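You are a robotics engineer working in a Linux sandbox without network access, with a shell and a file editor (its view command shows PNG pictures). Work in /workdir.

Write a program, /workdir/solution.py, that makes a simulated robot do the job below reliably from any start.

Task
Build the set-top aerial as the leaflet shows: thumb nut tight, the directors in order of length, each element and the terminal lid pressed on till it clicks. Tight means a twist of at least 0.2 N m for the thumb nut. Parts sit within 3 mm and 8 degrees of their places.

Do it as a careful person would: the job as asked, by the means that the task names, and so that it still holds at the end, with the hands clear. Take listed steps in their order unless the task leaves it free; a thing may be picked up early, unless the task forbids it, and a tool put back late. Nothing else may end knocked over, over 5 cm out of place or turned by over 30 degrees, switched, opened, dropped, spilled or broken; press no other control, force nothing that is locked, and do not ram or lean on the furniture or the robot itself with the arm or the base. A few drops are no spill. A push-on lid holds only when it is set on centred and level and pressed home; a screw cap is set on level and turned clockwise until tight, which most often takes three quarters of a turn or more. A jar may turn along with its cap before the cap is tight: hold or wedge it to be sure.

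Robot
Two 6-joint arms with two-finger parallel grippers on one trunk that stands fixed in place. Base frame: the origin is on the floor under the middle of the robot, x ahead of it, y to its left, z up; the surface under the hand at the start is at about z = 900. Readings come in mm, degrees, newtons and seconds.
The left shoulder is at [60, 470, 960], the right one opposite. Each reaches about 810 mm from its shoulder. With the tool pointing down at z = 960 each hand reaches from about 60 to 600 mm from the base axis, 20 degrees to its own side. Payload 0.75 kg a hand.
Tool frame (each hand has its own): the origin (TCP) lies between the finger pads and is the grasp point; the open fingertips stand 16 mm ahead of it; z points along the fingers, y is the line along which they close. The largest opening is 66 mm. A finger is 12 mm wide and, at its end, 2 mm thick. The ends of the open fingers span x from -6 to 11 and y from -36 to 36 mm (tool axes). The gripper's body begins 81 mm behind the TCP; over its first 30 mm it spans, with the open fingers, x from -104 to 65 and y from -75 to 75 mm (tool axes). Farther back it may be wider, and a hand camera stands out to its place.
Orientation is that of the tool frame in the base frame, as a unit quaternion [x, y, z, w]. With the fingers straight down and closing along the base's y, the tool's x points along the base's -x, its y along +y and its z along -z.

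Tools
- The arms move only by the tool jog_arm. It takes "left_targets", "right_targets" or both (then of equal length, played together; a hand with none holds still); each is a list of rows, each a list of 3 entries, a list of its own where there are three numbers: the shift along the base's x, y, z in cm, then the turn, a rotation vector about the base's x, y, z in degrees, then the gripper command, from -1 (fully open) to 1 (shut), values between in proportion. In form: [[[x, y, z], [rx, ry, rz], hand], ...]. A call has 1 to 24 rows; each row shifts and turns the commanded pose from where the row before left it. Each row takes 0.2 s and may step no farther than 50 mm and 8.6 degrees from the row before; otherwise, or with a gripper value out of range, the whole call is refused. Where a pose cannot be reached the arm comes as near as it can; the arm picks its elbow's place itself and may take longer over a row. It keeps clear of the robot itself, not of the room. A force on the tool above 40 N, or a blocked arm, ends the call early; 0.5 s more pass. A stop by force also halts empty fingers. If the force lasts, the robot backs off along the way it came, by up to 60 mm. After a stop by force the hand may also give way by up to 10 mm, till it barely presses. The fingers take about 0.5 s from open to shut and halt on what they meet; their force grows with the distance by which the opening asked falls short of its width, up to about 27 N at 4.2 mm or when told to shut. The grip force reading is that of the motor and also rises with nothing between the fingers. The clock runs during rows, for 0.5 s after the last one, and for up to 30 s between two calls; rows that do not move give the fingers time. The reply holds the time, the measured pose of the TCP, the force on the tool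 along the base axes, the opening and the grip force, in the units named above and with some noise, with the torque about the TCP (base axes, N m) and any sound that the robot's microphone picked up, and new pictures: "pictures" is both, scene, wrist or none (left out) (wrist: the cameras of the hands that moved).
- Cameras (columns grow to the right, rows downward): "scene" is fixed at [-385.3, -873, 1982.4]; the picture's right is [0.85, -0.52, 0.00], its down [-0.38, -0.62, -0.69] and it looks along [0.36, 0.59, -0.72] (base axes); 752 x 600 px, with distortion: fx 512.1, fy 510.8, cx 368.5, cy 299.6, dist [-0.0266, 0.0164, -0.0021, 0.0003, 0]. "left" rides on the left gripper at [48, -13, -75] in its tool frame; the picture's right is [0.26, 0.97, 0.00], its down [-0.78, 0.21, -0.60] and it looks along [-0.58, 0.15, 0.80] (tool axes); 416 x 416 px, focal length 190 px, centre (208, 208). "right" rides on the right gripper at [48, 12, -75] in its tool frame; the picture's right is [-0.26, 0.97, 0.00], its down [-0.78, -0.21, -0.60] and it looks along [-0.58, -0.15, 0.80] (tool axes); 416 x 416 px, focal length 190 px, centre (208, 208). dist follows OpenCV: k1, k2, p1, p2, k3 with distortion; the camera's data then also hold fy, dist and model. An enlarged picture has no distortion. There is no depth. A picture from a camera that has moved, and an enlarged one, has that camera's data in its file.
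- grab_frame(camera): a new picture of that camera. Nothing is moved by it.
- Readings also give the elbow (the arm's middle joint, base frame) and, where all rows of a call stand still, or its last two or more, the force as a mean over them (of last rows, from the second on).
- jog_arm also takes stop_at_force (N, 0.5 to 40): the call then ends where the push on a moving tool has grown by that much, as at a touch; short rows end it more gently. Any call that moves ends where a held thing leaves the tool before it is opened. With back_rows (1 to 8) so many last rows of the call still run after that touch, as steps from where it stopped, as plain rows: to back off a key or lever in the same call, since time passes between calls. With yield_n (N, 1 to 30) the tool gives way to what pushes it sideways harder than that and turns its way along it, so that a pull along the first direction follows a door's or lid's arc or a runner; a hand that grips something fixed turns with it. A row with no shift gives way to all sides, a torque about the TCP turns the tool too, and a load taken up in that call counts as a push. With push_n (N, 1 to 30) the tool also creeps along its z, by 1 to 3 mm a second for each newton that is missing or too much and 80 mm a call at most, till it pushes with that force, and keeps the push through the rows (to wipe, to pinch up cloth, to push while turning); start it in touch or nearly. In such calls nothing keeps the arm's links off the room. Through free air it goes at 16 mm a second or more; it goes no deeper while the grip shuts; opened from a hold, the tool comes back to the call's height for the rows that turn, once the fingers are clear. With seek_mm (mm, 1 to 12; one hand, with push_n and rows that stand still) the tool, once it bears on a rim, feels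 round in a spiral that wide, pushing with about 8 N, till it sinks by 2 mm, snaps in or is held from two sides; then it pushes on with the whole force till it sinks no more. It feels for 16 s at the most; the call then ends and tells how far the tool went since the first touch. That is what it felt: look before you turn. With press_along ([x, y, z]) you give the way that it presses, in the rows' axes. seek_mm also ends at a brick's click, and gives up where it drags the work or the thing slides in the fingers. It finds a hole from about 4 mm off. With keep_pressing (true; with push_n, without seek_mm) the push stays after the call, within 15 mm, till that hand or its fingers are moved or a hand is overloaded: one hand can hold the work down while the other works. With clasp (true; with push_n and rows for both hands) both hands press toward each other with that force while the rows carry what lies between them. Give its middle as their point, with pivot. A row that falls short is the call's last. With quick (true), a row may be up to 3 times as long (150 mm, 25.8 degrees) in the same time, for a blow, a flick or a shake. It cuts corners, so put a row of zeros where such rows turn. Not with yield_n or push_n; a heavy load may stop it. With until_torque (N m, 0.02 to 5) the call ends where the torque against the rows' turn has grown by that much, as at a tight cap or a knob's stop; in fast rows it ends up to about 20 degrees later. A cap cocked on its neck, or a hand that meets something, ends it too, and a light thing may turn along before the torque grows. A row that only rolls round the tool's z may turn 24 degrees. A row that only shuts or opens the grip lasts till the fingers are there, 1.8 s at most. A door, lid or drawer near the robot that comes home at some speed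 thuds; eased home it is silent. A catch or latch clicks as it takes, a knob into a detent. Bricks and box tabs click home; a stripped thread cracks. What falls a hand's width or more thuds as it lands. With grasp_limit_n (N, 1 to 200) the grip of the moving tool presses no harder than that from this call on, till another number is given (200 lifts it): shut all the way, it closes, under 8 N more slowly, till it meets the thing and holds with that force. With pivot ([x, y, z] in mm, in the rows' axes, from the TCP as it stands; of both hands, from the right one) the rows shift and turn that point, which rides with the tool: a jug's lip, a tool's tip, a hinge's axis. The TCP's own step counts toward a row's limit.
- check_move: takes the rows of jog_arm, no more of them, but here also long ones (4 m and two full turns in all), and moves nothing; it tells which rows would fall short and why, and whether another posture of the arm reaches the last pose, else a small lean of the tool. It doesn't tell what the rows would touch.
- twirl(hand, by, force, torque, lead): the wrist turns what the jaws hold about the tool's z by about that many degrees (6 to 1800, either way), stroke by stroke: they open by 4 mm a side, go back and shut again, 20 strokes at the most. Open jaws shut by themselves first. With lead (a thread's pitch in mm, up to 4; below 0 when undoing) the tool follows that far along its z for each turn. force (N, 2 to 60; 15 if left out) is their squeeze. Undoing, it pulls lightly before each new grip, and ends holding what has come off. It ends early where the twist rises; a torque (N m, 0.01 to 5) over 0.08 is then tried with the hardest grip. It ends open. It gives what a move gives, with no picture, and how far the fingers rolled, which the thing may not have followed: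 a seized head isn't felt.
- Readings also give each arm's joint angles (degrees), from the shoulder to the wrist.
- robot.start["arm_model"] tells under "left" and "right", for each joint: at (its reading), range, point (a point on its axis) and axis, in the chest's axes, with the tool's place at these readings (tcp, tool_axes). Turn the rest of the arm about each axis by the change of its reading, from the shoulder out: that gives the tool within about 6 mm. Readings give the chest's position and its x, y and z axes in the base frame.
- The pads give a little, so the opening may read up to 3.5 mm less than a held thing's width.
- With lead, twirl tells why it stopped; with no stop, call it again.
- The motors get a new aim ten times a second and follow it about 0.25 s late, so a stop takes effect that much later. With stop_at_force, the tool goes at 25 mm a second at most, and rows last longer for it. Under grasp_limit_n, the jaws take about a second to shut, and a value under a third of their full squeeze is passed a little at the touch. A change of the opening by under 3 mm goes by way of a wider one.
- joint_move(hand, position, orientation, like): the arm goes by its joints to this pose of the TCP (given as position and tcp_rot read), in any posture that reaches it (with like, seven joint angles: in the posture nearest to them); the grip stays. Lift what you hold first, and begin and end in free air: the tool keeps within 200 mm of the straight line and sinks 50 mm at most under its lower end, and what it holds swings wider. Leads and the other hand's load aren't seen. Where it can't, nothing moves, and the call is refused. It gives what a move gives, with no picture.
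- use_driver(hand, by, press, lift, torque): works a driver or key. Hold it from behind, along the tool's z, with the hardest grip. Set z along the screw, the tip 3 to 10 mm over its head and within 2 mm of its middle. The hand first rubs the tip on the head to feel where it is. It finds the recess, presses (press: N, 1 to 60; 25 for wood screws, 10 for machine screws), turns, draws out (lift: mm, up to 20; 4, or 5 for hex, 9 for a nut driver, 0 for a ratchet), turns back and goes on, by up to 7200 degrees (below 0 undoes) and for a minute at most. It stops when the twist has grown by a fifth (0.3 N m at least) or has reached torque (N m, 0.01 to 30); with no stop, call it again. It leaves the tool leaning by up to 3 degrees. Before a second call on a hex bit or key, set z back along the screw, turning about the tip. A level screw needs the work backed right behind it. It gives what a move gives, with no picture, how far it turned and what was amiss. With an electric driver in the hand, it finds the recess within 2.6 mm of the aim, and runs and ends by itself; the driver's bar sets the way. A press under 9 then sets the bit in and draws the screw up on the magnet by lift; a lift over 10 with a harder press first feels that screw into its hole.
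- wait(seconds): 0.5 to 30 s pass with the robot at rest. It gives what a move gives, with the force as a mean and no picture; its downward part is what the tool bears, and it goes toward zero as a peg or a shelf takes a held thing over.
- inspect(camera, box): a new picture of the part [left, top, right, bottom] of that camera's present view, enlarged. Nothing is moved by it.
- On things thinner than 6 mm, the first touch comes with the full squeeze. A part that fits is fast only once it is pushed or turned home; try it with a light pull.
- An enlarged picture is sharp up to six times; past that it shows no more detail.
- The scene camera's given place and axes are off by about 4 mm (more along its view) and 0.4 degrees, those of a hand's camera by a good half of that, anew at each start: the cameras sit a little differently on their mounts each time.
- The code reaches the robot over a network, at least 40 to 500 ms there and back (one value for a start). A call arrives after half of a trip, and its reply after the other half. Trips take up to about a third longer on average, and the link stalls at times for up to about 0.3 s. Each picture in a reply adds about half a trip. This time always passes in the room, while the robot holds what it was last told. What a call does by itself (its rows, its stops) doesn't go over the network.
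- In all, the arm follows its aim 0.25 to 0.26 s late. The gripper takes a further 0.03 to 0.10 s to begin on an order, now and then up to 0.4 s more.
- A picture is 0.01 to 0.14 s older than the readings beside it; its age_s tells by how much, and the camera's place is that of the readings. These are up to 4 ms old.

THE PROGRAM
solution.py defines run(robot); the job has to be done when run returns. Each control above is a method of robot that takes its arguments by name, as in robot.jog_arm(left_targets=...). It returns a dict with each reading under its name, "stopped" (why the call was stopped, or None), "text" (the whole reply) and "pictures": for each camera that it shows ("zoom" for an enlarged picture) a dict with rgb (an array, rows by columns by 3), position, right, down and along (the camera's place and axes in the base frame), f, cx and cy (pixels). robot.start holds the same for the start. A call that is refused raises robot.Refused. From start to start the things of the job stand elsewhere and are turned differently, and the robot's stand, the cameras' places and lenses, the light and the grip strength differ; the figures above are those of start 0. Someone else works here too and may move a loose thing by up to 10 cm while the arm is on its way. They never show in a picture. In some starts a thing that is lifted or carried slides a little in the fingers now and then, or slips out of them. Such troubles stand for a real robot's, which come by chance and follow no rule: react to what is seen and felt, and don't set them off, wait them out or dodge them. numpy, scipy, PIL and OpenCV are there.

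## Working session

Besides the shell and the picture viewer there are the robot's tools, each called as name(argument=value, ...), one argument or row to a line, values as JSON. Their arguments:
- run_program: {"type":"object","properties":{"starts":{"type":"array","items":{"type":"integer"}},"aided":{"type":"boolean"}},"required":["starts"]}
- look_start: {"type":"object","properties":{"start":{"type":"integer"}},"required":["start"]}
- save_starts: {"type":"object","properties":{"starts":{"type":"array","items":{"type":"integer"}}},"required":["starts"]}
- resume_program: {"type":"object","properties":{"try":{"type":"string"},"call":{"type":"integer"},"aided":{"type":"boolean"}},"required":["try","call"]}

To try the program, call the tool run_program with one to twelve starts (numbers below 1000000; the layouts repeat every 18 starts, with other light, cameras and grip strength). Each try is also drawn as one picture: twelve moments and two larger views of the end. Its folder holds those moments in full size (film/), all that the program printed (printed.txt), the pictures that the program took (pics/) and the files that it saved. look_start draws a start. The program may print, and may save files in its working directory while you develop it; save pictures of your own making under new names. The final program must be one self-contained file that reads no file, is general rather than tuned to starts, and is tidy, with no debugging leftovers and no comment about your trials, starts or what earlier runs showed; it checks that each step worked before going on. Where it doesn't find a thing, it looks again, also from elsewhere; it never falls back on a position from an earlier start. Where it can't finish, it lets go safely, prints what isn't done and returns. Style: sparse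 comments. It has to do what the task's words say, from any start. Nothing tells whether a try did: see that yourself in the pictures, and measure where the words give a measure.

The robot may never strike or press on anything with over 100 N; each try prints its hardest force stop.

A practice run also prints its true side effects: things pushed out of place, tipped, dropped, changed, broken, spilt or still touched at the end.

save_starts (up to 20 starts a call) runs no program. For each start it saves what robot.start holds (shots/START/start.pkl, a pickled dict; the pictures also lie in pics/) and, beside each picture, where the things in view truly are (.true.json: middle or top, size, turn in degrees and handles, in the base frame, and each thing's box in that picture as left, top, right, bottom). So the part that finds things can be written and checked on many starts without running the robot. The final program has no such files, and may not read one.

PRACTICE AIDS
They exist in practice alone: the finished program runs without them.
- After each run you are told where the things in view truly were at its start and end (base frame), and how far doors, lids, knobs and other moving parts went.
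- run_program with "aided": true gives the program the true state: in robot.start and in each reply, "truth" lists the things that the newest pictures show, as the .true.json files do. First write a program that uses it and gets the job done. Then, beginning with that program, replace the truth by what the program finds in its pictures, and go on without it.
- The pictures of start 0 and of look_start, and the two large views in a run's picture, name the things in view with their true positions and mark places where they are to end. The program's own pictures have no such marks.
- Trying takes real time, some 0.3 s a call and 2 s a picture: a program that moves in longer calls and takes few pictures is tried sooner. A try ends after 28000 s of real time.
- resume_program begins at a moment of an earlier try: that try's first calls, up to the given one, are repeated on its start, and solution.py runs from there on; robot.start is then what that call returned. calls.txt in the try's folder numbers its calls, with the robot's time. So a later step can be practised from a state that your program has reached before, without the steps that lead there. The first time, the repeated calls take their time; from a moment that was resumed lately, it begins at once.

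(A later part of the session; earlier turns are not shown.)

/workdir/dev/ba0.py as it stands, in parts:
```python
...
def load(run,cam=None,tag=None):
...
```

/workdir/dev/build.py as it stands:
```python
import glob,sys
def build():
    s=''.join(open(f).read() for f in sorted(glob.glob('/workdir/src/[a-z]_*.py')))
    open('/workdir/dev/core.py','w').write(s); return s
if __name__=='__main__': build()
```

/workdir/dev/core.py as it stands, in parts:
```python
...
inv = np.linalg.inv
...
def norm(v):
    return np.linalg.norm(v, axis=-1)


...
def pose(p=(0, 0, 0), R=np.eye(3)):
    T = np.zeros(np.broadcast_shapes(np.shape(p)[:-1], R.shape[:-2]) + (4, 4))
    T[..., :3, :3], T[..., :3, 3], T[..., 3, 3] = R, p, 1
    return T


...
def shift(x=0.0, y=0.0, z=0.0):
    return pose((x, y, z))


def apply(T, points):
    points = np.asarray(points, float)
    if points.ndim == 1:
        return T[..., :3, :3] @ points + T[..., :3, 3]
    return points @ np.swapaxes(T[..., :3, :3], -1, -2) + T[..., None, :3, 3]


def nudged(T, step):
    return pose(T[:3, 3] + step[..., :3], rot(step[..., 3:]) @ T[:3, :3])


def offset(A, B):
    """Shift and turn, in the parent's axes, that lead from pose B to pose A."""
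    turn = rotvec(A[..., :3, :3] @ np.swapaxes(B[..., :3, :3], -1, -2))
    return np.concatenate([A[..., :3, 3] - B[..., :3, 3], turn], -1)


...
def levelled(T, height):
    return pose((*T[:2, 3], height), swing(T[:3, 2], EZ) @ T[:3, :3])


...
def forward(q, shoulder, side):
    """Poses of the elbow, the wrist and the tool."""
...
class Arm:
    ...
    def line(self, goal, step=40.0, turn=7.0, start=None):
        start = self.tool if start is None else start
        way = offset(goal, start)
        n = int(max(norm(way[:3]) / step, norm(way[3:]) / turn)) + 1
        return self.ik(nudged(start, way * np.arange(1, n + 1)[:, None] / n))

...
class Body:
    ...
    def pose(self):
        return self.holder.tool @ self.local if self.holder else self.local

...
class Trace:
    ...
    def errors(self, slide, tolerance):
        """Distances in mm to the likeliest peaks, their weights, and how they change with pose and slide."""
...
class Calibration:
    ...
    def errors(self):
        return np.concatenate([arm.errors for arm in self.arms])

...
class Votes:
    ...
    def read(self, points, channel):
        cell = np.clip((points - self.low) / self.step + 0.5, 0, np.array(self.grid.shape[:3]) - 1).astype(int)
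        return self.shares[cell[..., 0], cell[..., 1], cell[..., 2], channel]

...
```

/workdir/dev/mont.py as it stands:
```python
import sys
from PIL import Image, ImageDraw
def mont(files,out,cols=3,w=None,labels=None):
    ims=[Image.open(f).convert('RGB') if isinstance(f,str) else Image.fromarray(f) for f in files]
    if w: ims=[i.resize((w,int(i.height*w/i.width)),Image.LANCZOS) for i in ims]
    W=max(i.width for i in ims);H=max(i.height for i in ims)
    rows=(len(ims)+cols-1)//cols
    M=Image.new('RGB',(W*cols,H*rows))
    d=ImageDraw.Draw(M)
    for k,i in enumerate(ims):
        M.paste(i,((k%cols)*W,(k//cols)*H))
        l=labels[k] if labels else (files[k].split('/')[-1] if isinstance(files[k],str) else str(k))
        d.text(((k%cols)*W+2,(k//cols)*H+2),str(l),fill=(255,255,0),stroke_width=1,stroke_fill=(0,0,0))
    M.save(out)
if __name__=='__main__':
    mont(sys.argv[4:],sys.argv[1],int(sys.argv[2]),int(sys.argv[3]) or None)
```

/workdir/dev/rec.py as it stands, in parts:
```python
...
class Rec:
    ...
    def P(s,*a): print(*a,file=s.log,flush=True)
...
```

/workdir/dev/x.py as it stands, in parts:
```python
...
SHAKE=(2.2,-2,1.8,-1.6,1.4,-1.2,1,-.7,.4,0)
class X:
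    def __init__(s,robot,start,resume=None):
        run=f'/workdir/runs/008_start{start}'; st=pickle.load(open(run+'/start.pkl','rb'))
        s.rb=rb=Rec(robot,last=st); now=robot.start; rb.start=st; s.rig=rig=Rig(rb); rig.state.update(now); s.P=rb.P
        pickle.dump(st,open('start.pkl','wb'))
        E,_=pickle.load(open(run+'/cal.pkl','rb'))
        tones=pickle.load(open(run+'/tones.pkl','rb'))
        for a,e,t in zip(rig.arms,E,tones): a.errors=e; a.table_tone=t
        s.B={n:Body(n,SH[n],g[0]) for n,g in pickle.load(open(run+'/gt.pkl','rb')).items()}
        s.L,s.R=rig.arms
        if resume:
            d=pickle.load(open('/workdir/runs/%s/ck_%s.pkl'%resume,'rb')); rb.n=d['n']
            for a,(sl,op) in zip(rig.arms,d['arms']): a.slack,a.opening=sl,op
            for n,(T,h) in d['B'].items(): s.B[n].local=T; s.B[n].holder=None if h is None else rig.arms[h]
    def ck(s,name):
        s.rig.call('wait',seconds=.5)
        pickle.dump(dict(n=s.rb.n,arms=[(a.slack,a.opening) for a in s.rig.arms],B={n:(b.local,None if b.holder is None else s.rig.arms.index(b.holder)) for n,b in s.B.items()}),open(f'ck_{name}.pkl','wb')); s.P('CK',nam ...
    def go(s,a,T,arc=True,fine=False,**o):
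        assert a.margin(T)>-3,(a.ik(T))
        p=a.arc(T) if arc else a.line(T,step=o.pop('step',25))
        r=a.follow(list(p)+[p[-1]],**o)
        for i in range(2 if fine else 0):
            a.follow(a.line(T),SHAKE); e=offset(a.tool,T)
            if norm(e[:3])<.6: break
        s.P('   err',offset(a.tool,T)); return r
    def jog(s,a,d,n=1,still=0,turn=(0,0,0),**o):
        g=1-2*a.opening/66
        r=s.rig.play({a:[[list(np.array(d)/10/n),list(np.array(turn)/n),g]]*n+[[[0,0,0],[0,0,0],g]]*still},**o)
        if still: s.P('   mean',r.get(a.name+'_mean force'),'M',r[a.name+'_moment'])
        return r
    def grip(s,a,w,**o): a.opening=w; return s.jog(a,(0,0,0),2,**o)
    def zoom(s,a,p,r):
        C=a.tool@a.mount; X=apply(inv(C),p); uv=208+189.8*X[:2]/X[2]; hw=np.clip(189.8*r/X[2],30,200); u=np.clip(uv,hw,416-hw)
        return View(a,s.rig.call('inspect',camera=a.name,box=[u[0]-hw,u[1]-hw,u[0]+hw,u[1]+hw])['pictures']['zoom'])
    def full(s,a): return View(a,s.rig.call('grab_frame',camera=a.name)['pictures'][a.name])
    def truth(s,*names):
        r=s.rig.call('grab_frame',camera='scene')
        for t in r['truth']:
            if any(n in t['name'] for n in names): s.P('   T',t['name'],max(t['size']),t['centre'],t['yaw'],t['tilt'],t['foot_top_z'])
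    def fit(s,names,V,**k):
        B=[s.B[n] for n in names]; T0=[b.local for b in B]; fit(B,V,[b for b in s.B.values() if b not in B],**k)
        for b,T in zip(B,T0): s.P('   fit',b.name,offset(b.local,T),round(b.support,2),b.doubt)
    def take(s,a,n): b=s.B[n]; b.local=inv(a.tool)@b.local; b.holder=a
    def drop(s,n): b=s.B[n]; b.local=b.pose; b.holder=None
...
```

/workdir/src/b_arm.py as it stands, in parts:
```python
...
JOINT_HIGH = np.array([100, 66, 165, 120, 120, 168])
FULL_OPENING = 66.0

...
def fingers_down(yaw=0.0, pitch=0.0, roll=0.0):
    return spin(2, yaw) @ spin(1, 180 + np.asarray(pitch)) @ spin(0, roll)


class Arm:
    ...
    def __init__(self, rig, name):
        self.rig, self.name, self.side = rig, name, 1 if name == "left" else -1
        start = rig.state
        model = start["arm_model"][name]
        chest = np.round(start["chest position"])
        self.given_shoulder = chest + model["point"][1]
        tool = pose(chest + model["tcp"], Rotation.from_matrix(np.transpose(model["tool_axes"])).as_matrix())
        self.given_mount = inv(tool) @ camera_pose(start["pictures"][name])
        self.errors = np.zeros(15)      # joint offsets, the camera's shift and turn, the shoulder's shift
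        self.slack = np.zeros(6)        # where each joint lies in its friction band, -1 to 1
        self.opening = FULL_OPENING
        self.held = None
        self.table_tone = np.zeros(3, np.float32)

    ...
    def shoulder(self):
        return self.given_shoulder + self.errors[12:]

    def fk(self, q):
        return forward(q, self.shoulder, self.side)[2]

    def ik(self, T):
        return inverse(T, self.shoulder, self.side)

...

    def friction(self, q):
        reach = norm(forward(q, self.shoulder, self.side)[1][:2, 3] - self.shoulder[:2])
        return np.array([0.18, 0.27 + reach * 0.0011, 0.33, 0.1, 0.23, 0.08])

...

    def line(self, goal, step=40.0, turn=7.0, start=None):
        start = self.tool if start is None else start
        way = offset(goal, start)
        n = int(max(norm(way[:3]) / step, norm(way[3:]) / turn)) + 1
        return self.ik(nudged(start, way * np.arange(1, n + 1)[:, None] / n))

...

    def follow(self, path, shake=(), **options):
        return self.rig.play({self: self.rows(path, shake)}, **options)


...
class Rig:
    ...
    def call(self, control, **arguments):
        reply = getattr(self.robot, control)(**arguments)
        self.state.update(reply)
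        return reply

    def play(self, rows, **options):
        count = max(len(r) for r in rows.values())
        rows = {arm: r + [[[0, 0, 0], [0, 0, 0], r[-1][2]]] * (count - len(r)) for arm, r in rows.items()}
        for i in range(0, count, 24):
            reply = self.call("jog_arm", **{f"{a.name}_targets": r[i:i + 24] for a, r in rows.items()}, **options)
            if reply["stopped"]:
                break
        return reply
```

run_program(
  starts=[1,2,21],
  aided=true,
)

```text
start 1: the program ran to its end; ended at 158 s after 156 calls; force stops 0; side effects: none; picture: runs/011_start1/film.png
truly, at the start (base frame, mm): aerial foot middle [460.0, -178.0, 923.0], turned -95.0 degrees; mast middle [410.0, -350.0, 911.0], turned -169.0 degrees; boom middle [264.0, -139.0, 907.0], turned -94.0 degrees; thumb nut middle [324.0, -143.0, 907.0], turned 48.0 degrees; reflector middle [405.0, -600.0, 954.0], turned -90.0 degrees; dipole middle [405.0, -540.0, 930.0], turned -90.0 degrees; director middle [409.0, 162.0, 926.0], turned -88.0 degrees; director middle [343.0, 330.0, 911.0], turned -42.0 degrees; director middle [411.0, 90.0, 926.0], turned -88.0 degrees; director middle [232.0, 98.0, 911.0], turned -7.0 degrees; director middle [473.0, 16.0, 911.0], turned 80.0 degrees; director middle [407.0, 234.0, 926.0], turned -88.0 degrees; director middle [410.0, 126.0, 926.0], turned -88.0 degrees; terminal lid middle [344.0, -480.0, 916.0], turned 2.0 degrees; director board middle [409.0, 162.0, 912.0], turned -88.0 degrees; fittings board middle [405.0, -520.0, 915.0], turned -90.0 degrees
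truly, at the end (base frame, mm): aerial foot middle [460.0, -178.0, 923.0], turned -95.0 degrees; mast middle [410.0, -350.0, 911.0], turned -169.0 degrees; boom middle [264.0, -139.0, 907.0], turned -94.0 degrees; thumb nut middle [324.0, -143.0, 907.0], turned 48.0 degrees; reflector middle [405.0, -600.0, 954.0], turned -90.0 degrees; dipole middle [405.0, -540.0, 930.0], turned -90.0 degrees; director middle [409.0, 162.0, 926.0], turned -88.0 degrees; director middle [343.0, 330.0, 911.0], turned -42.0 degrees; director middle [411.0, 90.0, 926.0], turned -88.0 degrees; director middle [232.0, 98.0, 911.0], turned -7.0 degrees; director middle [473.0, 16.0, 911.0], turned 80.0 degrees; director middle [407.0, 234.0, 926.0], turned -88.0 degrees; director middle [410.0, 126.0, 926.0], turned -88.0 degrees; terminal lid middle [344.0, -480.0, 916.0], turned 2.0 degrees; fittings board middle [405.0, -520.0, 915.0], turned -90.0 degrees; leaflet middle [693.0, -383.0, 1033.0], turned -90.0 degrees

start 2: the program ran to its end; ended at 201 s after 156 calls; force stops 0; side effects: none; picture: runs/011_start2/film.png
truly, at the start (base frame, mm): aerial foot middle [532.0, 41.0, 923.0], turned -103.0 degrees; mast middle [517.0, -136.0, 963.0], turned 33.0 degrees; boom middle [285.0, 43.0, 907.0], turned -89.0 degrees; thumb nut middle [306.0, -306.0, 909.0], turned 94.0 degrees; reflector middle [455.0, -400.0, 954.0], turned -90.0 degrees; dipole middle [455.0, -340.0, 930.0], turned -90.0 degrees; director middle [350.0, 44.0, 911.0], turned 161.0 degrees; director middle [405.0, 537.0, 911.0], turned -156.0 degrees; director middle [468.0, 284.0, 926.0], turned -86.0 degrees; director middle [461.0, 392.0, 926.0], turned -86.0 degrees;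 director middle [471.0, 248.0, 926.0], turned -86.0 degrees; director middle [459.0, 427.0, 926.0], turned -86.0 degrees; director middle [349.0, 233.0, 911.0], turned 175.0 degrees; terminal lid middle [316.0, -232.0, 916.0], turned 176.0 degrees; director board middle [464.0, 356.0, 912.0], turned -86.0 degrees; fittings board middle [455.0, -320.0, 915.0], turned -90.0 degrees
truly, at the end (base frame, mm): aerial foot middle [532.0, 41.0, 923.0], turned -103.0 degrees; mast middle [517.0, -136.0, 963.0], turned 33.0 degrees; boom middle [285.0, 43.0, 907.0], turned -89.0 degrees; thumb nut middle [306.0, -306.0, 909.0], turned 94.0 degrees; reflector middle [455.0, -400.0, 954.0], turned -90.0 degrees; dipole middle [455.0, -340.0, 930.0], turned -90.0 degrees; director middle [350.0, 44.0, 911.0], turned 161.0 degrees; director middle [405.0, 537.0, 911.0], turned -156.0 degrees; director middle [468.0, 284.0, 926.0], turned -86.0 degrees; director middle [461.0, 392.0, 926.0], turned -86.0 degrees; director middle [471.0, 248.0, 926.0], turned -86.0 degrees; director middle [459.0, 427.0, 926.0], turned -86.0 degrees; director middle [349.0, 233.0, 911.0], turned 175.0 degrees; terminal lid middle [316.0, -232.0, 916.0], turned 176.0 degrees; fittings board middle [455.0, -320.0, 915.0], turned -90.0 degrees; water bottle middle [490.0, -555.0, 1006.0], turned -90.0 degrees

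start 21: the program ran to its end; ended at 159 s after 156 calls; force stops 0; side effects: none; picture: runs/011_start21/film.png
truly, at the start (base frame, mm): aerial foot middle [511.0, -100.0, 923.0], turned -93.0 degrees; mast middle [445.0, -434.0, 971.0], turned 30.0 degrees; boom middle [319.0, -75.0, 907.0], turned -90.0 degrees; thumb nut middle [417.0, -335.0, 907.0], turned -131.0 degrees; reflector middle [431.0, -555.0, 954.0], turned -90.0 degrees; dipole middle [431.0, -495.0, 930.0], turned -90.0 degrees; director middle [489.0, 241.0, 926.0], turned -85.0 degrees; director middle [326.0, 213.0, 911.0], turned 170.0 degrees; director middle [495.0, 169.0, 926.0], turned -85.0 degrees; director middle [485.0, 277.0, 926.0], turned -85.0 degrees; director middle [445.0, 418.0, 911.0], turned -77.0 degrees; director middle [482.0, 313.0, 926.0], turned -85.0 degrees; director middle [372.0, 5.0, 912.0], turned -25.0 degrees; terminal lid middle [521.0, -290.0, 908.0], turned 96.0 degrees; director board middle [489.0, 241.0, 912.0], turned -85.0 degrees
truly, at the end (base frame, mm): aerial foot middle [511.0, -100.0, 923.0], turned -93.0 degrees; mast middle [445.0, -434.0, 971.0], turned 30.0 degrees; boom middle [319.0, -75.0, 907.0], turned -90.0 degrees; thumb nut middle [417.0, -335.0, 907.0], turned -131.0 degrees; reflector middle [431.0, -555.0, 954.0], turned -90.0 degrees; dipole middle [431.0, -495.0, 930.0], turned -90.0 degrees; director middle [489.0, 241.0, 926.0], turned -85.0 degrees; director middle [326.0, 213.0, 911.0], turned 170.0 degrees; director middle [495.0, 169.0, 926.0], turned -85.0 degrees; director middle [485.0, 277.0, 926.0], turned -85.0 degrees; director middle [445.0, 418.0, 911.0], turned -77.0 degrees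; director middle [482.0, 313.0, 926.0], turned -85.0 degrees; director middle [372.0, 5.0, 912.0], turned -25.0 degrees; terminal lid middle [521.0, -290.0, 908.0], turned 96.0 degrees; director board middle [489.0, 241.0, 912.0], turned -85.0 degrees; leaflet middle [729.0, -344.0, 1033.0], turned -90.0 degrees
```

```bash
cd /workdir; cat > tmp/an.py <<'E'
import sys; sys.path.insert(0,'dev')
from off import *
for s in(1,2,21):
  D=pickle.load(open(f'runs/011_start{s}/D.pkl','rb'))
  for side in(1,-1):
    d=[x for x in D if x[0]==side]; tag=np.array([x[1] for x in d]); c0,m0,c1,m1=[np.array([x[i] for x in d]) for i in(2,3,4,5)]
    el,wr,tl=forward(m1,np.zeros(3),side); r=norm(wr[:,:2,3])/500; re=norm(wr[:,:2,3]-el[:,:2,3])/300
    sg=np.sign(c1-c0); k=(tag=='rev')|(tag=='step'); print(s,side)
    for j in range(6):
        A=np.c_[np.ones(len(r)),r-.8,sg[:,j],sg[:,j]*(r-.8),np.cos(np.radians(m1[:,5])),np.sin(np.radians(m1[:,5]))]; y=(c1-m1)[:,j]; w=np.linalg.lstsq(A[k],y[k],rcond=None)[0]; e=y-A@w
        st=tag=='step'; dn=(tag=='down')&(abs(m1-m0)[:,j]>.2); far=(tag=='far')&(abs(m1-m0)[:,j]>2)
        print('  ',j,w,'sd %.3f'%e[k].std(),'rev %.2f'%(e*sg[:,j])[tag=='rev'].mean(),'step err %.3f %.3f'%((((m1-m0)-(c1-c0))*sg)[st,j].mean(),(((m1-m0)-(c1-c0))*sg)[st,j].std()),*(['down %.2f %.2f far %.2f %.2f'%((e*sg[:,j])[dn].mean(),(e*sg[:,j])[dn].std(),(e*sg[:,j])[far].mean(),(e*sg[:,j])[far].std())] if dn.any() and far.any() else []))
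    if s==2: break
E
python tmp/an.py
```

```text
1 1
   0 [-0.03  0.03  0.13 -0.04 -0.    0.05] sd 0.099 rev 0.01 step err 0.007 0.130
   1 [-0.92 -1.32  0.73  1.03  0.06 -0.01] sd 0.115 rev 0.03 step err 0.032 0.144 down -0.00 0.15 far 0.01 0.19
   2 [-0.53  0.27  0.3  -0.34 -0.    0.04] sd 0.190 rev -0.00 step err -0.007 0.188 down 0.20 0.17 far 0.21 0.26
   3 [ 0.03  0.05  0.12  0.09 -0.02 -0.06] sd 0.121 rev 0.01 step err -0.005 0.176
   4 [ 0.18 -0.08  0.13  0.19 -0.11 -0.09] sd 0.164 rev 0.00 step err 0.011 0.183 down 0.16 0.17 far 0.05 0.22
   5 [-0.02  0.19  0.1   0.08 -0.01  0.01] sd 0.150 rev -0.05 step err -0.036 0.153 down 0.00 0.00 far 0.15 0.13
1 -1
   0 [-0.05  0.2   0.13 -0.01 -0.01 -0.01] sd 0.120 rev -0.01 step err -0.006 0.124
   1 [-0.93 -1.7   0.68  0.75 -0.07 -0.05] sd 0.140 rev 0.02 step err 0.017 0.152 down 0.03 0.10 far 0.09 0.17
   2 [-0.49  0.31  0.35  0.04  0.1   0.05] sd 0.214 rev 0.04 step err 0.034 0.190 down 0.14 0.22 far 0.20 0.23
   3 [ 0.03  0.09  0.11 -0.27  0.01 -0.04] sd 0.129 rev -0.03 step err -0.023 0.153
   4 [ 0.1  -0.42  0.14 -0.01 -0.07 -0.01] sd 0.171 rev -0.01 step err -0.005 0.164 down 0.17 0.20 far 0.16 0.15
   5 [ 0.03  0.07  0.09  0.34 -0.12  0.01] sd 0.162 rev -0.04 step err -0.035 0.171
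2 1
   0 [-0.17  0.28  0.16  0.04  0.05  0.05] sd 0.108 rev -0.01 step err -0.002 0.136
   1 [-0.76 -1.94  0.65  0.78 -0.13 -0.04] sd 0.129 rev 0.00 step err 0.006 0.152 down -0.11 0.13 far 0.01 0.17
   2 [-0.36  0.59  0.39  0.02  0.01  0.03] sd 0.203 rev 0.02 step err 0.013 0.187 down 0.01 0.22 far 0.25 0.28
   3 [-0.02 -0.14  0.12  0.11 -0.03 -0.01] sd 0.130 rev -0.03 step err -0.028 0.169
   4 [-0.17  0.29  0.2   0.1   0.12  0.06] sd 0.169 rev -0.01 step err -0.001 0.173 down 0.08 0.17 far 0.08 0.16
   5 [-0.18  0.31  0.1   0.08  0.04  0.05] sd 0.153 rev -0.04 step err -0.045 0.167 down 0.00 0.00 far 0.21 0.14
21 1
   0 [-0.03 -0.04  0.16 -0.11  0.07  0.02] sd 0.114 rev -0.01 step err -0.007 0.136
   1 [-0.66 -0.95  0.65  0.63 -0.16  0.02] sd 0.167 rev 0.01 step err 0.008 0.169 down 0.05 0.18 far 0.08 0.22
   2 [-0.75 -0.58  0.39 -0.38  0.22 -0.06] sd 0.201 rev -0.02 step err -0.009 0.215 down 0.15 0.26 far 0.23 0.33
   3 [ 0.03  0.06  0.1   0.07 -0.06  0.02] sd 0.109 rev -0.01 step err -0.014 0.170
   4 [ 0.02  0.41  0.13 -0.11  0.02  0.07] sd 0.184 rev 0.01 step err 0.011 0.195 down 0.20 0.21 far 0.05 0.19
   5 [-0.01 -0.17  0.11 -0.06  0.04  0.02] sd 0.153 rev -0.03 step err -0.025 0.179 down 0.00 0.00 far 0.10 0.14
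21 -1
   0 [-0.04  0.41  0.18  0.03  0.03 -0.01] sd 0.099 rev -0.02 step err -0.015 0.103
   1 [-0.81 -1.4   0.69  0.96 -0.12 -0.07] sd 0.164 rev 0.05 step err 0.038 0.166 down -0.12 0.30 far -0.00 0.20
   2 [-0.49 -0.3   0.27 -0.41  0.04  0.06] sd 0.227 rev 0.01 step err 0.004 0.195 down 0.27 0.32 far 0.03 0.27
   3 [ 0.03 -0.14  0.14  0.08 -0.04 -0.04] sd 0.130 rev -0.02 step err -0.014 0.149
   4 [-0.02  0.22  0.17  0.02 -0.02 -0.11] sd 0.179 rev -0.04 step err -0.038 0.188 down 0.22 0.24 far -0.03 0.15
   5 [-0.12  0.11  0.12 -0.26  0.05  0.07] sd 0.148 rev -0.07 step err -0.055 0.152 down 0.00 0.00 far 0.11 0.20
```

```bash
cd /workdir; cat > tmp/an.py <<'E'
import sys; sys.path.insert(0,'dev')
from off import *
D=sum([pickle.load(open(f'runs/011_start{s}/D.pkl','rb')) for s in(1,2,21)],[])
d=[x for x in D if x[1]=='step']; c0,m0,c1,m1=[np.array([x[i] for x in d]) for i in(2,3,4,5)]; sg=np.sign(c1-c0); ims=[]
for j in range(6):
    im=np.full((300,300,3),255,np.uint8); cv2.line(im,(0,240),(299,240),(200,200,200)); cv2.line(im,(0,240),(270,150),(200,200,200))
    for a,b in zip(((c1-c0)*sg)[:,j],((m1-m0)*sg)[:,j]): cv2.circle(im,(int(a*900),int(240-b*300)),1,(200,0,0),-1)
    ims.append(im)
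mont(ims,'tmp/a.png',3); print(np.corrcoef(((m1-m0)-(c1-c0)).T))
E
rm tmp/a.png; python tmp/an.py
```

```text
[[ 1.    0.02 -0.05 -0.68  0.01  0.39]
 [ 0.02  1.   -0.64 -0.03  0.65  0.03]
 [-0.05 -0.64  1.    0.05 -0.64 -0.07]
 [-0.68 -0.03  0.05  1.    0.01 -0.39]
 [ 0.01  0.65 -0.64  0.01  1.    0.07]
 [ 0.39  0.03 -0.07 -0.39  0.07  1.  ]]
```

View /workdir/tmp/a.png

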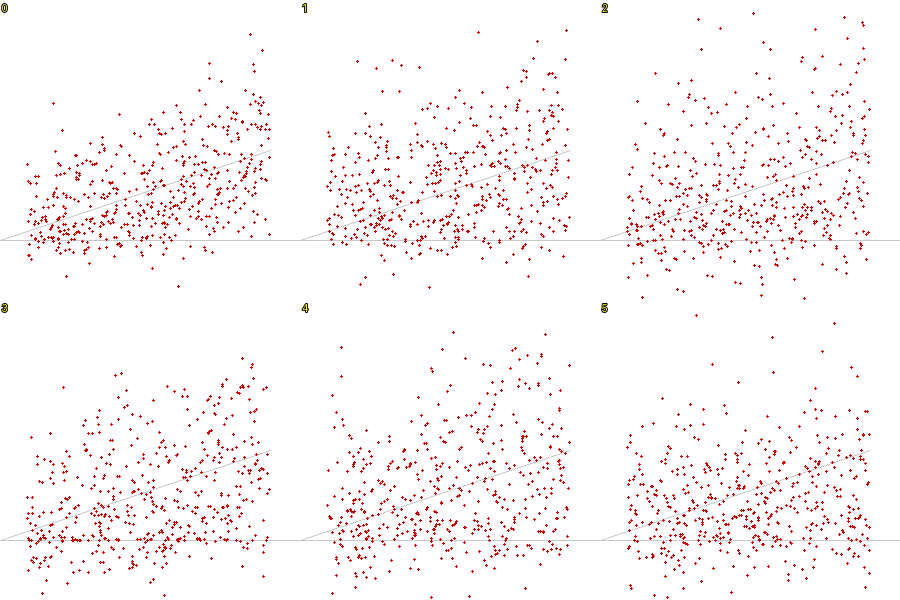

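```bash
cd /workdir; cat > tmp/an.py <<'E'
import sys; sys.path.insert(0,'dev')
from off import *
D=sum([pickle.load(open(f'runs/011_start{s}/D.pkl','rb')) for s in(1,2,21)],[])
d=[x for x in D if x[1]=='step' and x[0]==1]; c0,m0,c1,m1=[np.array([x[i] for x in d]) for i in(2,3,4,5)]; sg=np.sign(c1-c0)
F=lambda q:forward(q,np.zeros(3),1)[2]
dc=offset(F(c1),F(c0)); dm=offset(F(m1),F(m0)); print((dm-dc).std(0),dc.std(0))
e=((m1-m0)-(c1-c0))*sg; print(e[::2].mean(0),e[1::2].mean(0),(e[::2]+e[1::2]).std(0),e.std(0))
for i in range(16): print(dc[i],(dm-dc)[i],((m1-m0)*sg)[i])
E
python tmp/an.py
```

```text
[0.58 0.61 0.9  0.18 0.22 0.17] [1.1  1.27 1.49 0.22 0.29 0.25]
[-0.    0.02  0.   -0.01 -0.01 -0.05] [ 0.    0.01 -0.   -0.03  0.03 -0.02] [0.14 0.18 0.25 0.17 0.22 0.18] [0.13 0.16 0.2  0.17 0.18 0.17]
[ 2.01  1.41 -0.63  0.16  0.03  0.58] [-0.61 -0.01  0.03 -0.    0.01 -0.33] [0.24 0.13 0.06 0.11 0.05 0.02]
[ 0.35  0.29 -0.37  0.18  0.14  0.3 ] [ 0.25 -0.29 -1.93  0.03  0.4   0.02] [ 0.15  0.48  0.18 -0.18  0.26  0.17]
[-0.99  0.24  0.09 -0.24  0.15  0.24] [ 1.39  0.26 -0.09  0.11  0.06  0.02] [ 0.22 -0.06 -0.08  0.24 -0.11  0.05]
[ 0.57  1.3   0.73 -0.26 -0.18  0.34] [-0.47 -0.7  -0.43 -0.21  0.06 -0.17] [ 0.23  0.32  0.36  0.3   0.42 -0.07]
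[ 0.87  2.08 -1.13  0.21  0.21  0.06] [-0.57  0.52 -1.67  0.21  0.47  0.1 ] [ 0.37  0.3   0.17 -0.07  0.33  0.21]
[ 0.26  1.94 -2.83  0.47  0.44  0.06] [ 0.34  0.06  1.53  0.14 -0.53 -0.08] [0.01 0.06 0.18 0.55 0.05 0.01]
[ 0.96  2.54 -0.47  0.15 -0.14  0.11] [ 0.24  0.16  0.17 -0.08  0.05  0.14] [0.33 0.09 0.19 0.11 0.15 0.09]
[ 0.49  1.38  0.9   0.01 -0.27  0.11] [-0.09  0.02 -0.9   0.13  0.09 -0.11] [0.09 0.14 0.22 0.21 0.17 0.11]
[ 1.05  1.67 -0.9   0.36  0.13 -0.02] [-0.55 -0.37  0.9  -0.04 -0.17  0.09] [0.04 0.06 0.08 0.31 0.13 0.01]
[ 1.4   1.55 -0.34  0.06  0.04  0.03] [-0.2   1.35 -1.56  0.14  0.26  0.06] [ 0.38  0.19 -0.08  0.05  0.08  0.29]
[-0.46 -1.04 -1.31  0.16  0.09 -0.41] [ 0.26 -0.56  0.11  0.23 -0.21 -0.17] [0.37 0.14 0.02 0.41 0.1  0.24]
[ 0.02 -0.85 -0.55  0.05 -0.08 -0.29] [-0.22  0.75  0.15 -0.12  0.18  0.13] [-0.02  0.    0.08 -0.1   0.03  0.17]
[ 0.02 -2.03 -0.83 -0.14  0.28 -0.28] [-0.42  0.73  0.13 -0.25  0.06  0.06] [-0.06  0.14 -0.    0.48  0.03  0.29]
[ 0.03 -1.81  0.54 -0.03  0.05 -0.47] [-0.53  0.21 -1.44  0.2   0.15  0.11] [ 0.38  0.19  0.02 -0.08  0.06 -0.02]
[ 1.2   1.76  1.63  0.15 -0.31  0.04] [-0.2   0.04  0.27 -0.18  0.2  -0.04] [0.38 0.04 0.33 0.03 0.25 0.37]
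[-0.13  1.58  1.79  0.19 -0.27 -0.02] [ 0.33  0.42  0.51  0.13 -0.29  0.01] [0.03 0.37 0.07 0.51 0.05 0.03]
```

```bash
cd /workdir; cat > tmp/an.py <<'E'
import sys; sys.path.insert(0,'dev')
from off import *
for s in(1,2,21):
 D=pickle.load(open(f'runs/011_start{s}/D.pkl','rb'))
 for side in(1,-1):
  d=[x for x in D if x[0]==side]; c0,m0,c1,m1,Fo,M=[np.array([x[i] for x in d]) for i in(2,3,4,5,6,7)]
  F=lambda q:forward(q,np.zeros(3),side)[2]; r=norm(forward(m1,np.zeros(3),side)[1][:,:2,3])/500
  J=np.stack([offset(F(m1+.01*e),F(m1))/.01 for e in np.eye(6)],1); tf=np.einsum('nji,ni->nj',J[...,:3],Fo)*57.3/1000; tm=np.einsum('nji,ni->nj',J[...,3:],M)
  print(s,side)
  for j in range(6):
    A=np.c_[np.ones(len(r)),r-.8,tf[:,j],tm[:,j]]; y=(c1-m1)[:,j]; w=np.linalg.lstsq(A,y,rcond=1e-4)[0]; print('  ',j,w.round(3),'%.3f %.3f'%((y-A@w).std(),y.std()))
  if s>1: break
E
python tmp/an.py
```

```text
1 1
   0 [-0.01  0.18 -0.14  0.39] 0.162 0.167
   1 [-0.98 -1.71 -0.34 -0.46] 0.625 0.710
   2 [-0.58 -0.13 -0.21 -0.2 ] 0.268 0.415
   3 [-0.02 -0.1  -0.22 -1.5 ] 0.140 0.161
   4 [ 0.11  0.05  0.02 -0.89] 0.209 0.234
   5 [-0.    0.33  0.   -1.41] 0.188 0.196
1 -1
   0 [-0.06  0.24 -0.24 -0.1 ] 0.167 0.179
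   1 [-1.03 -0.93  0.01 -0.97] 0.667 0.700
   2 [-0.46  0.24 -0.22 -0.41] 0.234 0.440
   3 [ 0.01 -0.08  0.11 -1.44] 0.155 0.174
   4 [ 0.07 -0.32  0.05 -0.77] 0.201 0.257
   5 [-0.03  0.29  0.   -0.64] 0.198 0.203
2 1
   0 [-0.12  0.24 -0.23  0.15] 0.190 0.198
   1 [-0.8  -1.38 -0.27 -0.59] 0.593 0.658
   2 [-0.46 -0.03 -0.24 -0.31] 0.249 0.454
   3 [-0.04  0.03 -0.09 -1.71] 0.153 0.174
   4 [-0.09 -0.02  0.03 -1.05] 0.198 0.268
   5 [-0.14  0.28  0.   -1.93] 0.211 0.219
21 1
   0 [ 0.02  0.14 -0.26 -0.88] 0.186 0.196
   1 [-0.65 -0.59 -0.22 -1.21] 0.639 0.672
   2 [-0.59 -1.03 -0.22 -0.73] 0.331 0.508
   3 [-0.03  0.05 -0.05 -1.33] 0.131 0.147
   4 [ 0.08  0.5   0.02 -0.86] 0.218 0.257
   5 [ 0.   -0.03  0.   -1.15] 0.193 0.195
```

```bash
cd /workdir; python - <<'E'
s=open('src/b_arm.py').read()
a=s.index('    def friction(self, q):'); b=s.index('    def line(self')
s=s[:a]+'''    def lead(self, q, slack):
        """The command that holds the joints at these angles against their sag and friction."""
        reach = norm(forward(q, self.shoulder, self.side)[1][:2, 3] - self.shoulder[:2]) / 1000
        sag, band = (0, 0.3 - 2.8 * reach, -0.52, 0, 0, 0), (0.15, 0.08 + 1.5 * reach, 0.38, 0.12, 0.17, 0.1)
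        return self.fk(q - self.errors[:6] + sag + np.multiply(band, slack))

    def give(self, force, point=None):
        """How far the joints yield when the tool exerts a force at a point."""
        local = np.zeros(3) if point is None else apply(inv(self.tool), point)
        levers = np.degrees(apply(self.fk(self.q + 0.01 * np.eye(6)), local) - apply(self.tool, local)) / 10
        return SOFTNESS * (levers @ force)

    def rows_to(self, command):
        step, self.command = offset(command, self.command), command
        n = int(max(norm(step[:3]) / 49, norm(step[3:]) / 8.5)) + 1
        return [[list(step[:3] / 10 / n), list(step[3:] / n), 1 - 2 * self.opening / FULL_OPENING]] * n

    def rows(self, path):
        rows = []
        for before, q in zip([self.q, *path], path):
            self.slack = np.clip(self.slack + (q - before) / 0.04, -1, 1)
            rows += self.rows_to(self.lead(q, self.slack))
        return rows

    def push(self, force, point=None, steps=3):
        """Bear on what the tool touches with about this force; with none, go slack."""
        q, give, rows = self.q, self.give(np.array(force, float), point), []
        self.slack = np.clip(give / 0.3, -1, 1)
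        for share in np.arange(1, steps + 1) / steps:
            rows += self.rows_to(self.lead(q + share * give, self.slack))
        return self.rig.play({self: rows}, free=False)

'''+s[b:]
s=s.replace('''    def follow(self, path, shake=(), **options):
        return self.rig.play({self: self.rows(path, shake)}, **options)''','''    def follow(self, path, **options):
        return self.rig.play({self: self.rows(path)}, **options)''')
s=s.replace("FULL_OPENING = 66.0","SOFTNESS = np.array([1.33, 0.216, 0.252, 5.7, 1.55, 5.5])  # degrees per N m\nFULL_OPENING = 66.0")
s=s.replace("        self.opening = FULL_OPENING\n","        self.command = self.lead(self.q, self.slack)\n        self.opening = FULL_OPENING\n")
s=s.replace("def play(self, rows, **options):","def play(self, rows, free=True, **options):").replace("""                break
        return reply""","""                break
        for arm in rows:
            if free or reply["stopped"]:
                arm.command = arm.lead(arm.q, arm.slack)
        return reply""")
open('src/b_arm.py','w').write(s)
s=open('dev/x.py').read()
s=s.replace("""        for i in range(2 if fine else 0):
            a.follow(a.line(T),SHAKE); e=offset(a.tool,T)
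            if norm(e[:3])<.6: break""","""        for i in range(4 if fine else 0):
            e=offset(a.tool,T)
            if norm(e[:3]*(1,1,.4))<.8: break
            s.P('    e',e); a.follow(a.line(T))""")
s=s.replace("""        r=s.rig.play({a:[[list(np.array(d)/10/n)""","""        a.command=nudged(a.command,np.r_[d,turn])
        r=s.rig.play(free=False,rows={a:[[list(np.array(d)/10/n)""")
s=s.replace("for a,(sl,op) in zip(rig.arms,d['arms']): a.slack,a.opening=sl,op","for a,z in zip(rig.arms,d['arms']): a.slack,a.opening=z[:2]; a.command=z[2] if len(z)>2 else a.lead(a.q,a.slack)").replace("(a.slack,a.opening) for","(a.slack,a.opening,a.command) for").replace("a.table_tone=t\n","a.table_tone=t; a.command=a.lead(a.q,a.slack)\n")
s+='''    def pick(s,a,n,G,w=40,up=60):
        s.go(a,shift(z=110)@G); a.opening=w; s.go(a,shift(z=35)@G,arc=False,fine=True); s.go(a,G,arc=False,fine=True); s.grip(a,0); s.take(a,n); s.go(a,shift(z=up)@G,arc=False)
    def release(s,a,n,w=40,up=60):
        a.push((0,0,0),steps=2); s.drop(n); s.grip(a,w); s.go(a,shift(z=up)@a.tool,arc=False)
'''
open('dev/x.py','w').write(s)
E
python dev/build.py; cat > solution.py <<'E'
import sys; sys.path.insert(0,'/workdir/dev')
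from x import *
def run(robot):
    x=X(robot,0,('010_start0','mast')); R,L,B=x.R,x.L,x.B
    B['foot'].local=levelled(B['foot'].local,B['foot'].local[2,3]); m=B['mast'].local=B['foot'].local@shift(z=12)
    x.go(R,shift(330,-300,1130)@fingers_down(87)); x.go(L,shift(300,150,1100)@fingers_down(-80))
    x.pick(L,'blue',B['blue'].pose@shift(z=12)@fingers_down(-90)@shift(-3),up=130); x.go(L,shift(330,230,1100)@fingers_down(-80))
    x.fit(['blue'],[x.zoom(L,B['blue'].middle,40),x.full(L)])
    x.pick(R,'boom',B['boom'].pose@shift(-15,0,19)@fingers_down(0)@shift(-3),up=175)
    x.fit(['boom'],[x.zoom(R,apply(B['boom'].pose,(-50,0,15)),30),x.full(R)])
    def goal(h): return m@shift(50,0,94.7+h)@inv(B['boom'].local)
    x.P(R.ik(goal(40)))
    x.go(R,goal(60)); x.go(R,goal(39),arc=False,fine=True); p=apply(m,(0,0,115))
    x.zoom(R,p,30); x.zoom(L,p,40); x.truth('boom','mast')
    x.ck('above')
    for h in(30,20,10,0,-4): R.follow(R.line(goal(h),step=4),free=False); x.P(offset(R.tool,goal(0)))
    R.push((0,0,-6),apply(m,(0,0,100))); x.P(offset(R.tool,goal(0))); x.truth('boom','mast')
    x.release(R,'boom'); x.truth('boom','mast'); x.zoom(R,p,30); x.zoom(L,p,40)
    x.ck('boom')
    x.pick(R,'nut',pose(B['nut'].pose[:3,3])@shift(z=21)@fingers_down(0),w=50,up=175)
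    x.fit(['nut'],[x.zoom(R,B['nut'].middle,25)])
    def goal(h): return pose(apply(m,(0,0,109.7+h)))@pose(-fingers_down(40)[:3,:3]@B['nut'].local[:3,3])@fingers_down(40)
    x.go(R,goal(45)); x.go(R,goal(23),arc=False,fine=True); x.zoom(R,p,30); x.zoom(L,p,40); x.truth('nut','boom')
    x.ck('nutabove')
    for h in(15,10): R.follow(R.line(goal(h),step=4),free=False); x.P(offset(R.tool,goal(0)))
    R.push((0,0,-3)); x.P(offset(R.tool,goal(0))); x.truth('nut','boom')
    x.ck('nuton')
    x.rig.call('twirl',hand='right',by=1800,lead=1,torque=.3); x.P(offset(R.tool,goal(0))); x.truth('nut','boom','foot'); x.zoom(R,p,30); x.zoom(L,p,40)
    x.ck('twirled')
E
```

```text
(no output)
```

resume_program(
  try="010_start0",
  call=79,
  aided=true,
)

```text
start 0: the program ran to its end; ended at 245 s after 74 calls; force stops 0; side effects: ae blue is still touched; picture: runs/012_start0/film.png
truly, at the start (base frame, mm): aerial foot middle [491.0, -126.0, 923.0], turned -93.0 degrees; mast middle [380.0, -294.0, 963.0], turned 172.0 degrees; boom middle [275.0, -155.0, 907.0], turned -90.0 degrees; thumb nut middle [405.0, -381.0, 907.0], turned 74.0 degrees; reflector middle [405.0, -600.0, 954.0], turned -90.0 degrees; dipole middle [482.0, -547.0, 923.0], turned -95.0 degrees; director middle [425.0, 161.0, 926.0], turned -86.0 degrees; director middle [417.0, 269.0, 926.0], turned -86.0 degrees; director middle [484.0, 90.0, 919.0], turned -85.0 degrees; director middle [422.0, 197.0, 926.0], turned -86.0 degrees; director middle [281.0, 69.0, 926.0], turned 3.0 degrees; director middle [420.0, 233.0, 926.0], turned -86.0 degrees; director middle [243.0, 50.0, 911.0], turned -177.0 degrees; terminal lid middle [397.0, -667.0, 908.0], turned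 173.0 degrees; director board middle [425.0, 161.0, 912.0], turned -86.0 degrees; fittings board middle [405.0, -520.0, 915.0], turned -90.0 degrees
truly, at the end (base frame, mm): aerial foot middle [403.0, -149.0, 923.0], turned -96.0 degrees; mast middle [402.0, -150.0, 975.0], turned -96.0 degrees; boom middle [396.0, -201.0, 1012.0], turned -96.0 degrees; thumb nut middle [432.0, -196.0, 919.0], turned -17.0 degrees; reflector middle [405.0, -600.0, 954.0], turned -90.0 degrees; dipole middle [482.0, -547.0, 923.0], turned -95.0 degrees; director middle [425.0, 161.0, 926.0], turned -86.0 degrees; director middle [417.0, 269.0, 926.0], turned -86.0 degrees; director middle [484.0, 90.0, 919.0], turned -85.0 degrees; director middle [422.0, 197.0, 926.0], turned -86.0 degrees; director middle [326.0, 234.0, 1091.0], turned 10.0 degrees; director middle [420.0, 233.0, 926.0], turned -86.0 degrees; director middle [243.0, 50.0, 911.0], turned -177.0 degrees; terminal lid middle [397.0, -667.0, 908.0], turned 173.0 degrees; director board middle [425.0, 161.0, 912.0], turned -86.0 degrees; flat screwdriver middle [677.0, 237.0, 912.0], turned 32.0 degrees
```

```bash
cd /workdir; cat > dev/lg <<'E'
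#!/bin/sh
grep -v -E '^#[0-9]+ (grab|insp|wait)' $(ls -d /workdir/runs/* | tail -1)/log.txt | sed 's/jog_ //; s/  */ /g'
E
chmod +x dev/lg; dev/lg
```

```text
#80 R [330.8 -297.6 1126.5] F[5.5 2.8 3.1] w50.1/0.0 
 err [ 1.13 -1. -1.72 -0.22 0.35 -0.2 ]
#81 L [301.0 152.6 1095.0] F[-0.2 0.0 -4.3] w65.9/0.1 
#82 L [300.8 153.1 1095.5] F[0.0 -0.7 -3.5] w65.9/0.1 
 err [ 0.43 -1.71 -3.4 -0.08 -0.14 -0.15]
#83 L [282.8 69.3 1046.2] F[-5.0 7.8 -3.3] w65.9/0.1 
 err [-1.09 -1.26 1.06 0.04 -0.18 -0.1 ]
#84 L [285.3 70.5 972.0] F[0.9 -0.9 3.7] w39.8/0.1 
 e [ 1.53 -0.11 1.9 -0.43 -0.04 0.09]
#85 L [283.0 72.3 967.5] F[-1.0 1.3 0.5] w39.8/0.1 
 e [-0.78 1.68 -2.72 0.53 0.3 0.16]
#86 L [283.3 70.5 969.6] F[0.3 0.2 -2.6] w39.8/0.0 
 err [-0.5 -0.13 -0.54 0.05 -0.19 -0.24]
#87 L [282.6 69.6 937.2] F[0.4 -0.7 3.6] w39.8/0.1 
 e [-1.17 -1.07 2.09 -0.36 0.05 0.23]
#88 L [284.2 71.0 934.1] F[0.3 -0.3 2.3] w39.8/0.0 
 err [ 0.43 0.32 -1.03 0.13 -0.27 -0.11]
#89 L [284.7 71.7 933.5] F[-2.8 2.6 2.9] w17.0/27.1 
#90 L [285.5 71.0 1064.4] F[-4.6 8.8 -4.5] w16.7/27.4 
 err [ 1.63 0.48 -0.78 0.29 0.22 0.24]
#91 L [328.9 231.8 1098.6] F[6.0 -5.8 3.7] w16.7/27.3 
 err [-0.49 -2.17 -0.43 -0.13 -0.1 -0.32]
 fit blue [0.96 1.31 4.61 0.31 2.21 0.33] 0.66 [0.46 0.39 0.74 1.03 1.55 0.3 ]
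#94 R [274.8 -137.1 1025.9] F[-1.9 -2.5 0.0] w50.1/0.0 
#95 R [274.8 -136.9 1025.8] F[-2.3 -3.6 0.4] w50.1/0.1 
 err [ 0.19 2.76 -1.74 0.45 -0.41 0.4 ]
#96 R [274.1 -140.3 952.5] F[0.4 -0.2 2.3] w39.6/0.0 
 err [-0.56 -0.48 0.04 -0.33 0.02 -0.37]
#97 R [275.1 -140.3 919.0] F[0.1 0.0 8.3] w39.8/0.0 
 e [ 0.42 -0.4 1.56 -0.14 0.19 -0.24]
#98 R [275.4 -140.2 918.9] F[0.2 -0.7 14.9] w39.2/0.1 
 e [ 0.72 -0.29 1.46 0.03 0.2 -0.17]
#99 R [275.4 -140.3 918.8] F[0.4 -0.6 14.6] w39.1/0.0 
 e [ 0.71 -0.39 1.34 0.19 0.04 -0.19]
#100 R [275.3 -140.3 918.6] F[-0.3 -2.4 16.5] w39.1/0.0 
 e [ 0.62 -0.41 1.11 0.27 -0.53 -0.12]
#101 R [275.2 -140.2 918.7] F[-4.0 -8.0 12.0] w39.1/0.0 
 err [ 0.52 -0.3 1.22 0.19 -0.29 -0.11]
#102 R [278.4 -140.1 916.6] F[-1.0 -5.1 6.4] w14.4/27.2 
#103 R [272.1 -137.6 1084.0] F[-3.2 -5.2 -3.9] w14.4/27.6 
 err [-2.43 1.93 -8.44 -0.65 0.88 1.02]
 fit boom [ 0.34 2.89 -1.76 2.46 -0.07 0.09] 0.69 [0.38 0.38 0.66 0.87 0.22 0.09]
[ 40.54 14.8 69.97 -1.89 93.35 135.64]
#106 R [402.6 -184.7 1083.1] F[-5.3 -6.4 -3.3] w14.4/27.3 
 err [ 1.72 0.4 1.12 -0.02 0.08 -0.34]
#107 R [400.0 -185.7 1060.3] F[6.7 6.4 2.1] w14.4/27.0 
 e [-0.85 -0.59 -0.71 0.12 -0.09 0.3 ]
#108 R [400.2 -185.1 1060.1] F[-5.1 -4.9 -4.5] w14.4/26.9 
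 err [-0.65 -0. -0.91 -0.05 -0.24 0.21]
 T mast 126.0 [405.0, -149.0, 975.0] -95.0 0 [912.0, 1038.0]
 T boom 464.0 [401.0, -199.0, 1051.0] -95.0 2 [1042.0, 1060.0]
CK above 112
#113 R [400.1 -184.9 1050.6] F[1.1 0.8 2.6] w14.4/26.7 
[-0.74 0.2 28.61 -0.19 0.09 -0.04]
#114 R [400.5 -184.8 1042.4] F[5.8 6.8 2.3] w14.4/27.3 
[-0.33 0.31 20.42 -0.1 0.16 -0.04]
#115 R [400.4 -184.7 1032.3] F[5.8 6.1 1.2] w14.4/27.5 
[-0.42 0.41 10.3 0.05 -0.01 -0.12]
#116 R [400.7 -185.1 1024.1] F[2.1 1.5 7.9] w14.4/26.9 
[-0.12 0.02 2.1 0.22 0.15 0.13]
#117 R [401.2 -184.6 1023.8] F[0.7 0.9 13.4] w14.5/27.1 
[ 0.39 0.52 1.78 0.45 -0.1 0.13]
#118 R [400.7 -186.4 1023.7] F[0.5 0.8 8.0] w14.4/26.7 
[-0.12 -1.28 1.7 -0.12 0. 0.28]
 T mast 126.0 [405.0, -150.0, 975.0] -95.0 1 [912.0, 1038.0]
 T boom 464.0 [401.0, -201.0, 1015.0] -95.0 2 [1001.0, 1028.0]
#120 R [400.1 -186.3 1024.0] F[-2.3 -0.7 -3.1] w14.4/26.7 
#121 R [400.4 -186.1 1024.5] F[-3.0 -2.8 -2.5] w40.2/0.1 
#122 R [400.2 -185.5 1085.5] F[-6.2 -4.6 -3.5] w40.2/0.0 
 err [-0.25 0.57 1.01 0. 0. -0.14]
 T mast 126.0 [405.0, -150.0, 975.0] -95.0 1 [912.0, 1039.0]
 T boom 464.0 [401.0, -200.0, 1012.0] -95.0 7 [976.0, 1047.0]
CK boom 126
#127 R [405.4 -381.2 1030.6] F[5.8 3.2 2.7] w40.2/0.1 
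 err [ 0.47 -0.37 -0.04 0.1 0.1 -0.37]
#128 R [406.0 -382.3 957.9] F[1.8 -0.8 4.2] w50.2/0.1 
 e [ 1.15 -1.48 2.25 -0.14 -0.48 -0.06]
#129 R [405.1 -382.1 956.2] F[1.5 -0.7 4.7] w50.1/0.0 
 e [ 0.25 -1.28 0.56 -0.14 -0.25 -0.18]
#130 R [405.5 -382.0 954.5] F[-3.7 -2.5 2.4] w49.8/0.0 
 e [ 0.66 -1.17 -1.09 -0.14 0.33 -0.06]
#131 R [404.9 -381.4 956.9] F[6.9 0.9 2.4] w50.0/0.0 
 err [ 0.06 -0.57 1.27 0.09 -0.13 -0.17]
#132 R [404.4 -380.2 919.4] F[1.5 -1.5 3.0] w50.4/0.0 
 e [-0.39 0.63 -1.17 0.31 0.44 -0.53]
#133 R [404.3 -380.5 919.4] F[6.0 0.3 -1.3] w50.4/0.0 
 err [-0.49 0.29 -1.18 -0.26 0.21 0.04]
#134 R [405.1 -380.6 920.2] F[5.5 0.6 0.3] w23.1/27.1 
#135 R [403.8 -378.4 1093.1] F[-4.5 -0.7 -4.1] w23.1/26.7 
 err [-1.18 2.38 -2.55 0.1 -0.13 1.14]
 fit nut [-0.98 -0.1 -0.79 -0.35 -1.18 2.34] 0.79 [0.82 0.81 0.88 2.82 1.93 4.04]
#137 R [400.5 -145.6 1084.2] F[-6.2 -6.1 -4.6] w23.1/26.7 
 err [-2.87 1.22 -0.25 -0. -0.18 0.3 ]
#138 R [405.4 -148.4 1063.0] F[7.8 7.8 4.1] w23.1/27.1 
 e [ 1.99 -1.54 0.58 -0.04 0.3 -0.32]
#139 R [403.9 -146.6 1062.6] F[8.5 7.4 4.5] w23.1/27.4 
 err [ 0.52 0.25 0.16 -0.14 -0.1 0.15]
 T boom 464.0 [397.0, -201.0, 1012.0] -96.0 7 [978.0, 1046.0]
 T thumb nut 26.0 [405.0, -149.0, 1051.0] 111.0 0 [1043.0, 1058.0]
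CK nutabove 143
#144 R [402.5 -146.1 1057.1] F[7.7 7.0 4.8] w23.1/27.2 
[-0.88 0.76 17.63 0.58 -0.09 0.04]
#145 R [403.5 -145.3 1056.9] F[1.5 2.6 13.5] w23.1/27.0 
[ 0.13 1.55 17.38 0.92 -0.69 -0.07]
#146 R [403.4 -145.0 1057.0] F[0.0 0.9 7.8] w23.1/26.7 
[ 0.03 1.85 17.49 0.99 -0.55 -0.07]
 T boom 464.0 [398.0, -200.0, 1012.0] -96.0 6 [981.0, 1044.0]
 T thumb nut 26.0 [405.0, -148.0, 1045.0] 111.0 1 [1038.0, 1053.0]
CK nuton 148
#149 twir R [403.7 -146.9 1090.6] F[-3.2 -2.9 -4.7] w66.0/0.1 {'by': 1800, 'lead': 1, 'torque': 0.3} the force on the tool changed by as much as was asked; the commanded pose is now the measured one ['heard: thud', 'stopped: the force on the tool changed by as much as was asked; the commanded pose is now the measured one', 'fingers rolled: 150.0', 'strokes: 2']
[ 0.31 -0.06 51.23 -0.94 0.55 -102.54]
 T aerial foot 260.0 [403.0, -149.0, 923.0] -96.0 0 [900.0, 946.0]
 T boom 464.0 [396.0, -201.0, 1012.0] -96.0 7 [978.0, 1046.0]
 T thumb nut 26.0 [432.0, -196.0, 919.0] -17.0 0 [912.0, 927.0]
CK twirled 153
```

```bash
cd /workdir; rm tmp/a.png; cd runs/012_start0/rec; python /workdir/dev/mont.py /workdir/tmp/a.png 4 0 0109_*.png 0110*.png 0124*.png 0125*.png 0140*.png 0141*.png 0151*.png 0152*.png; python - <<'E'
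import pickle
f=open('../calls.pkl','rb')
while 1:
    n,name,k,r=pickle.load(f)
    if n==149: print({a:b for a,b in r.items() if not a.startswith(('left','right','chest','truth','text'))}); break
E
```

```text
{'stopped': 'the force on the tool changed by as much as was asked; the commanded pose is now the measured one', 'time': 242.9, 'heard': 'thud', 'fingers rolled': 150.0, 'strokes': 2}
```

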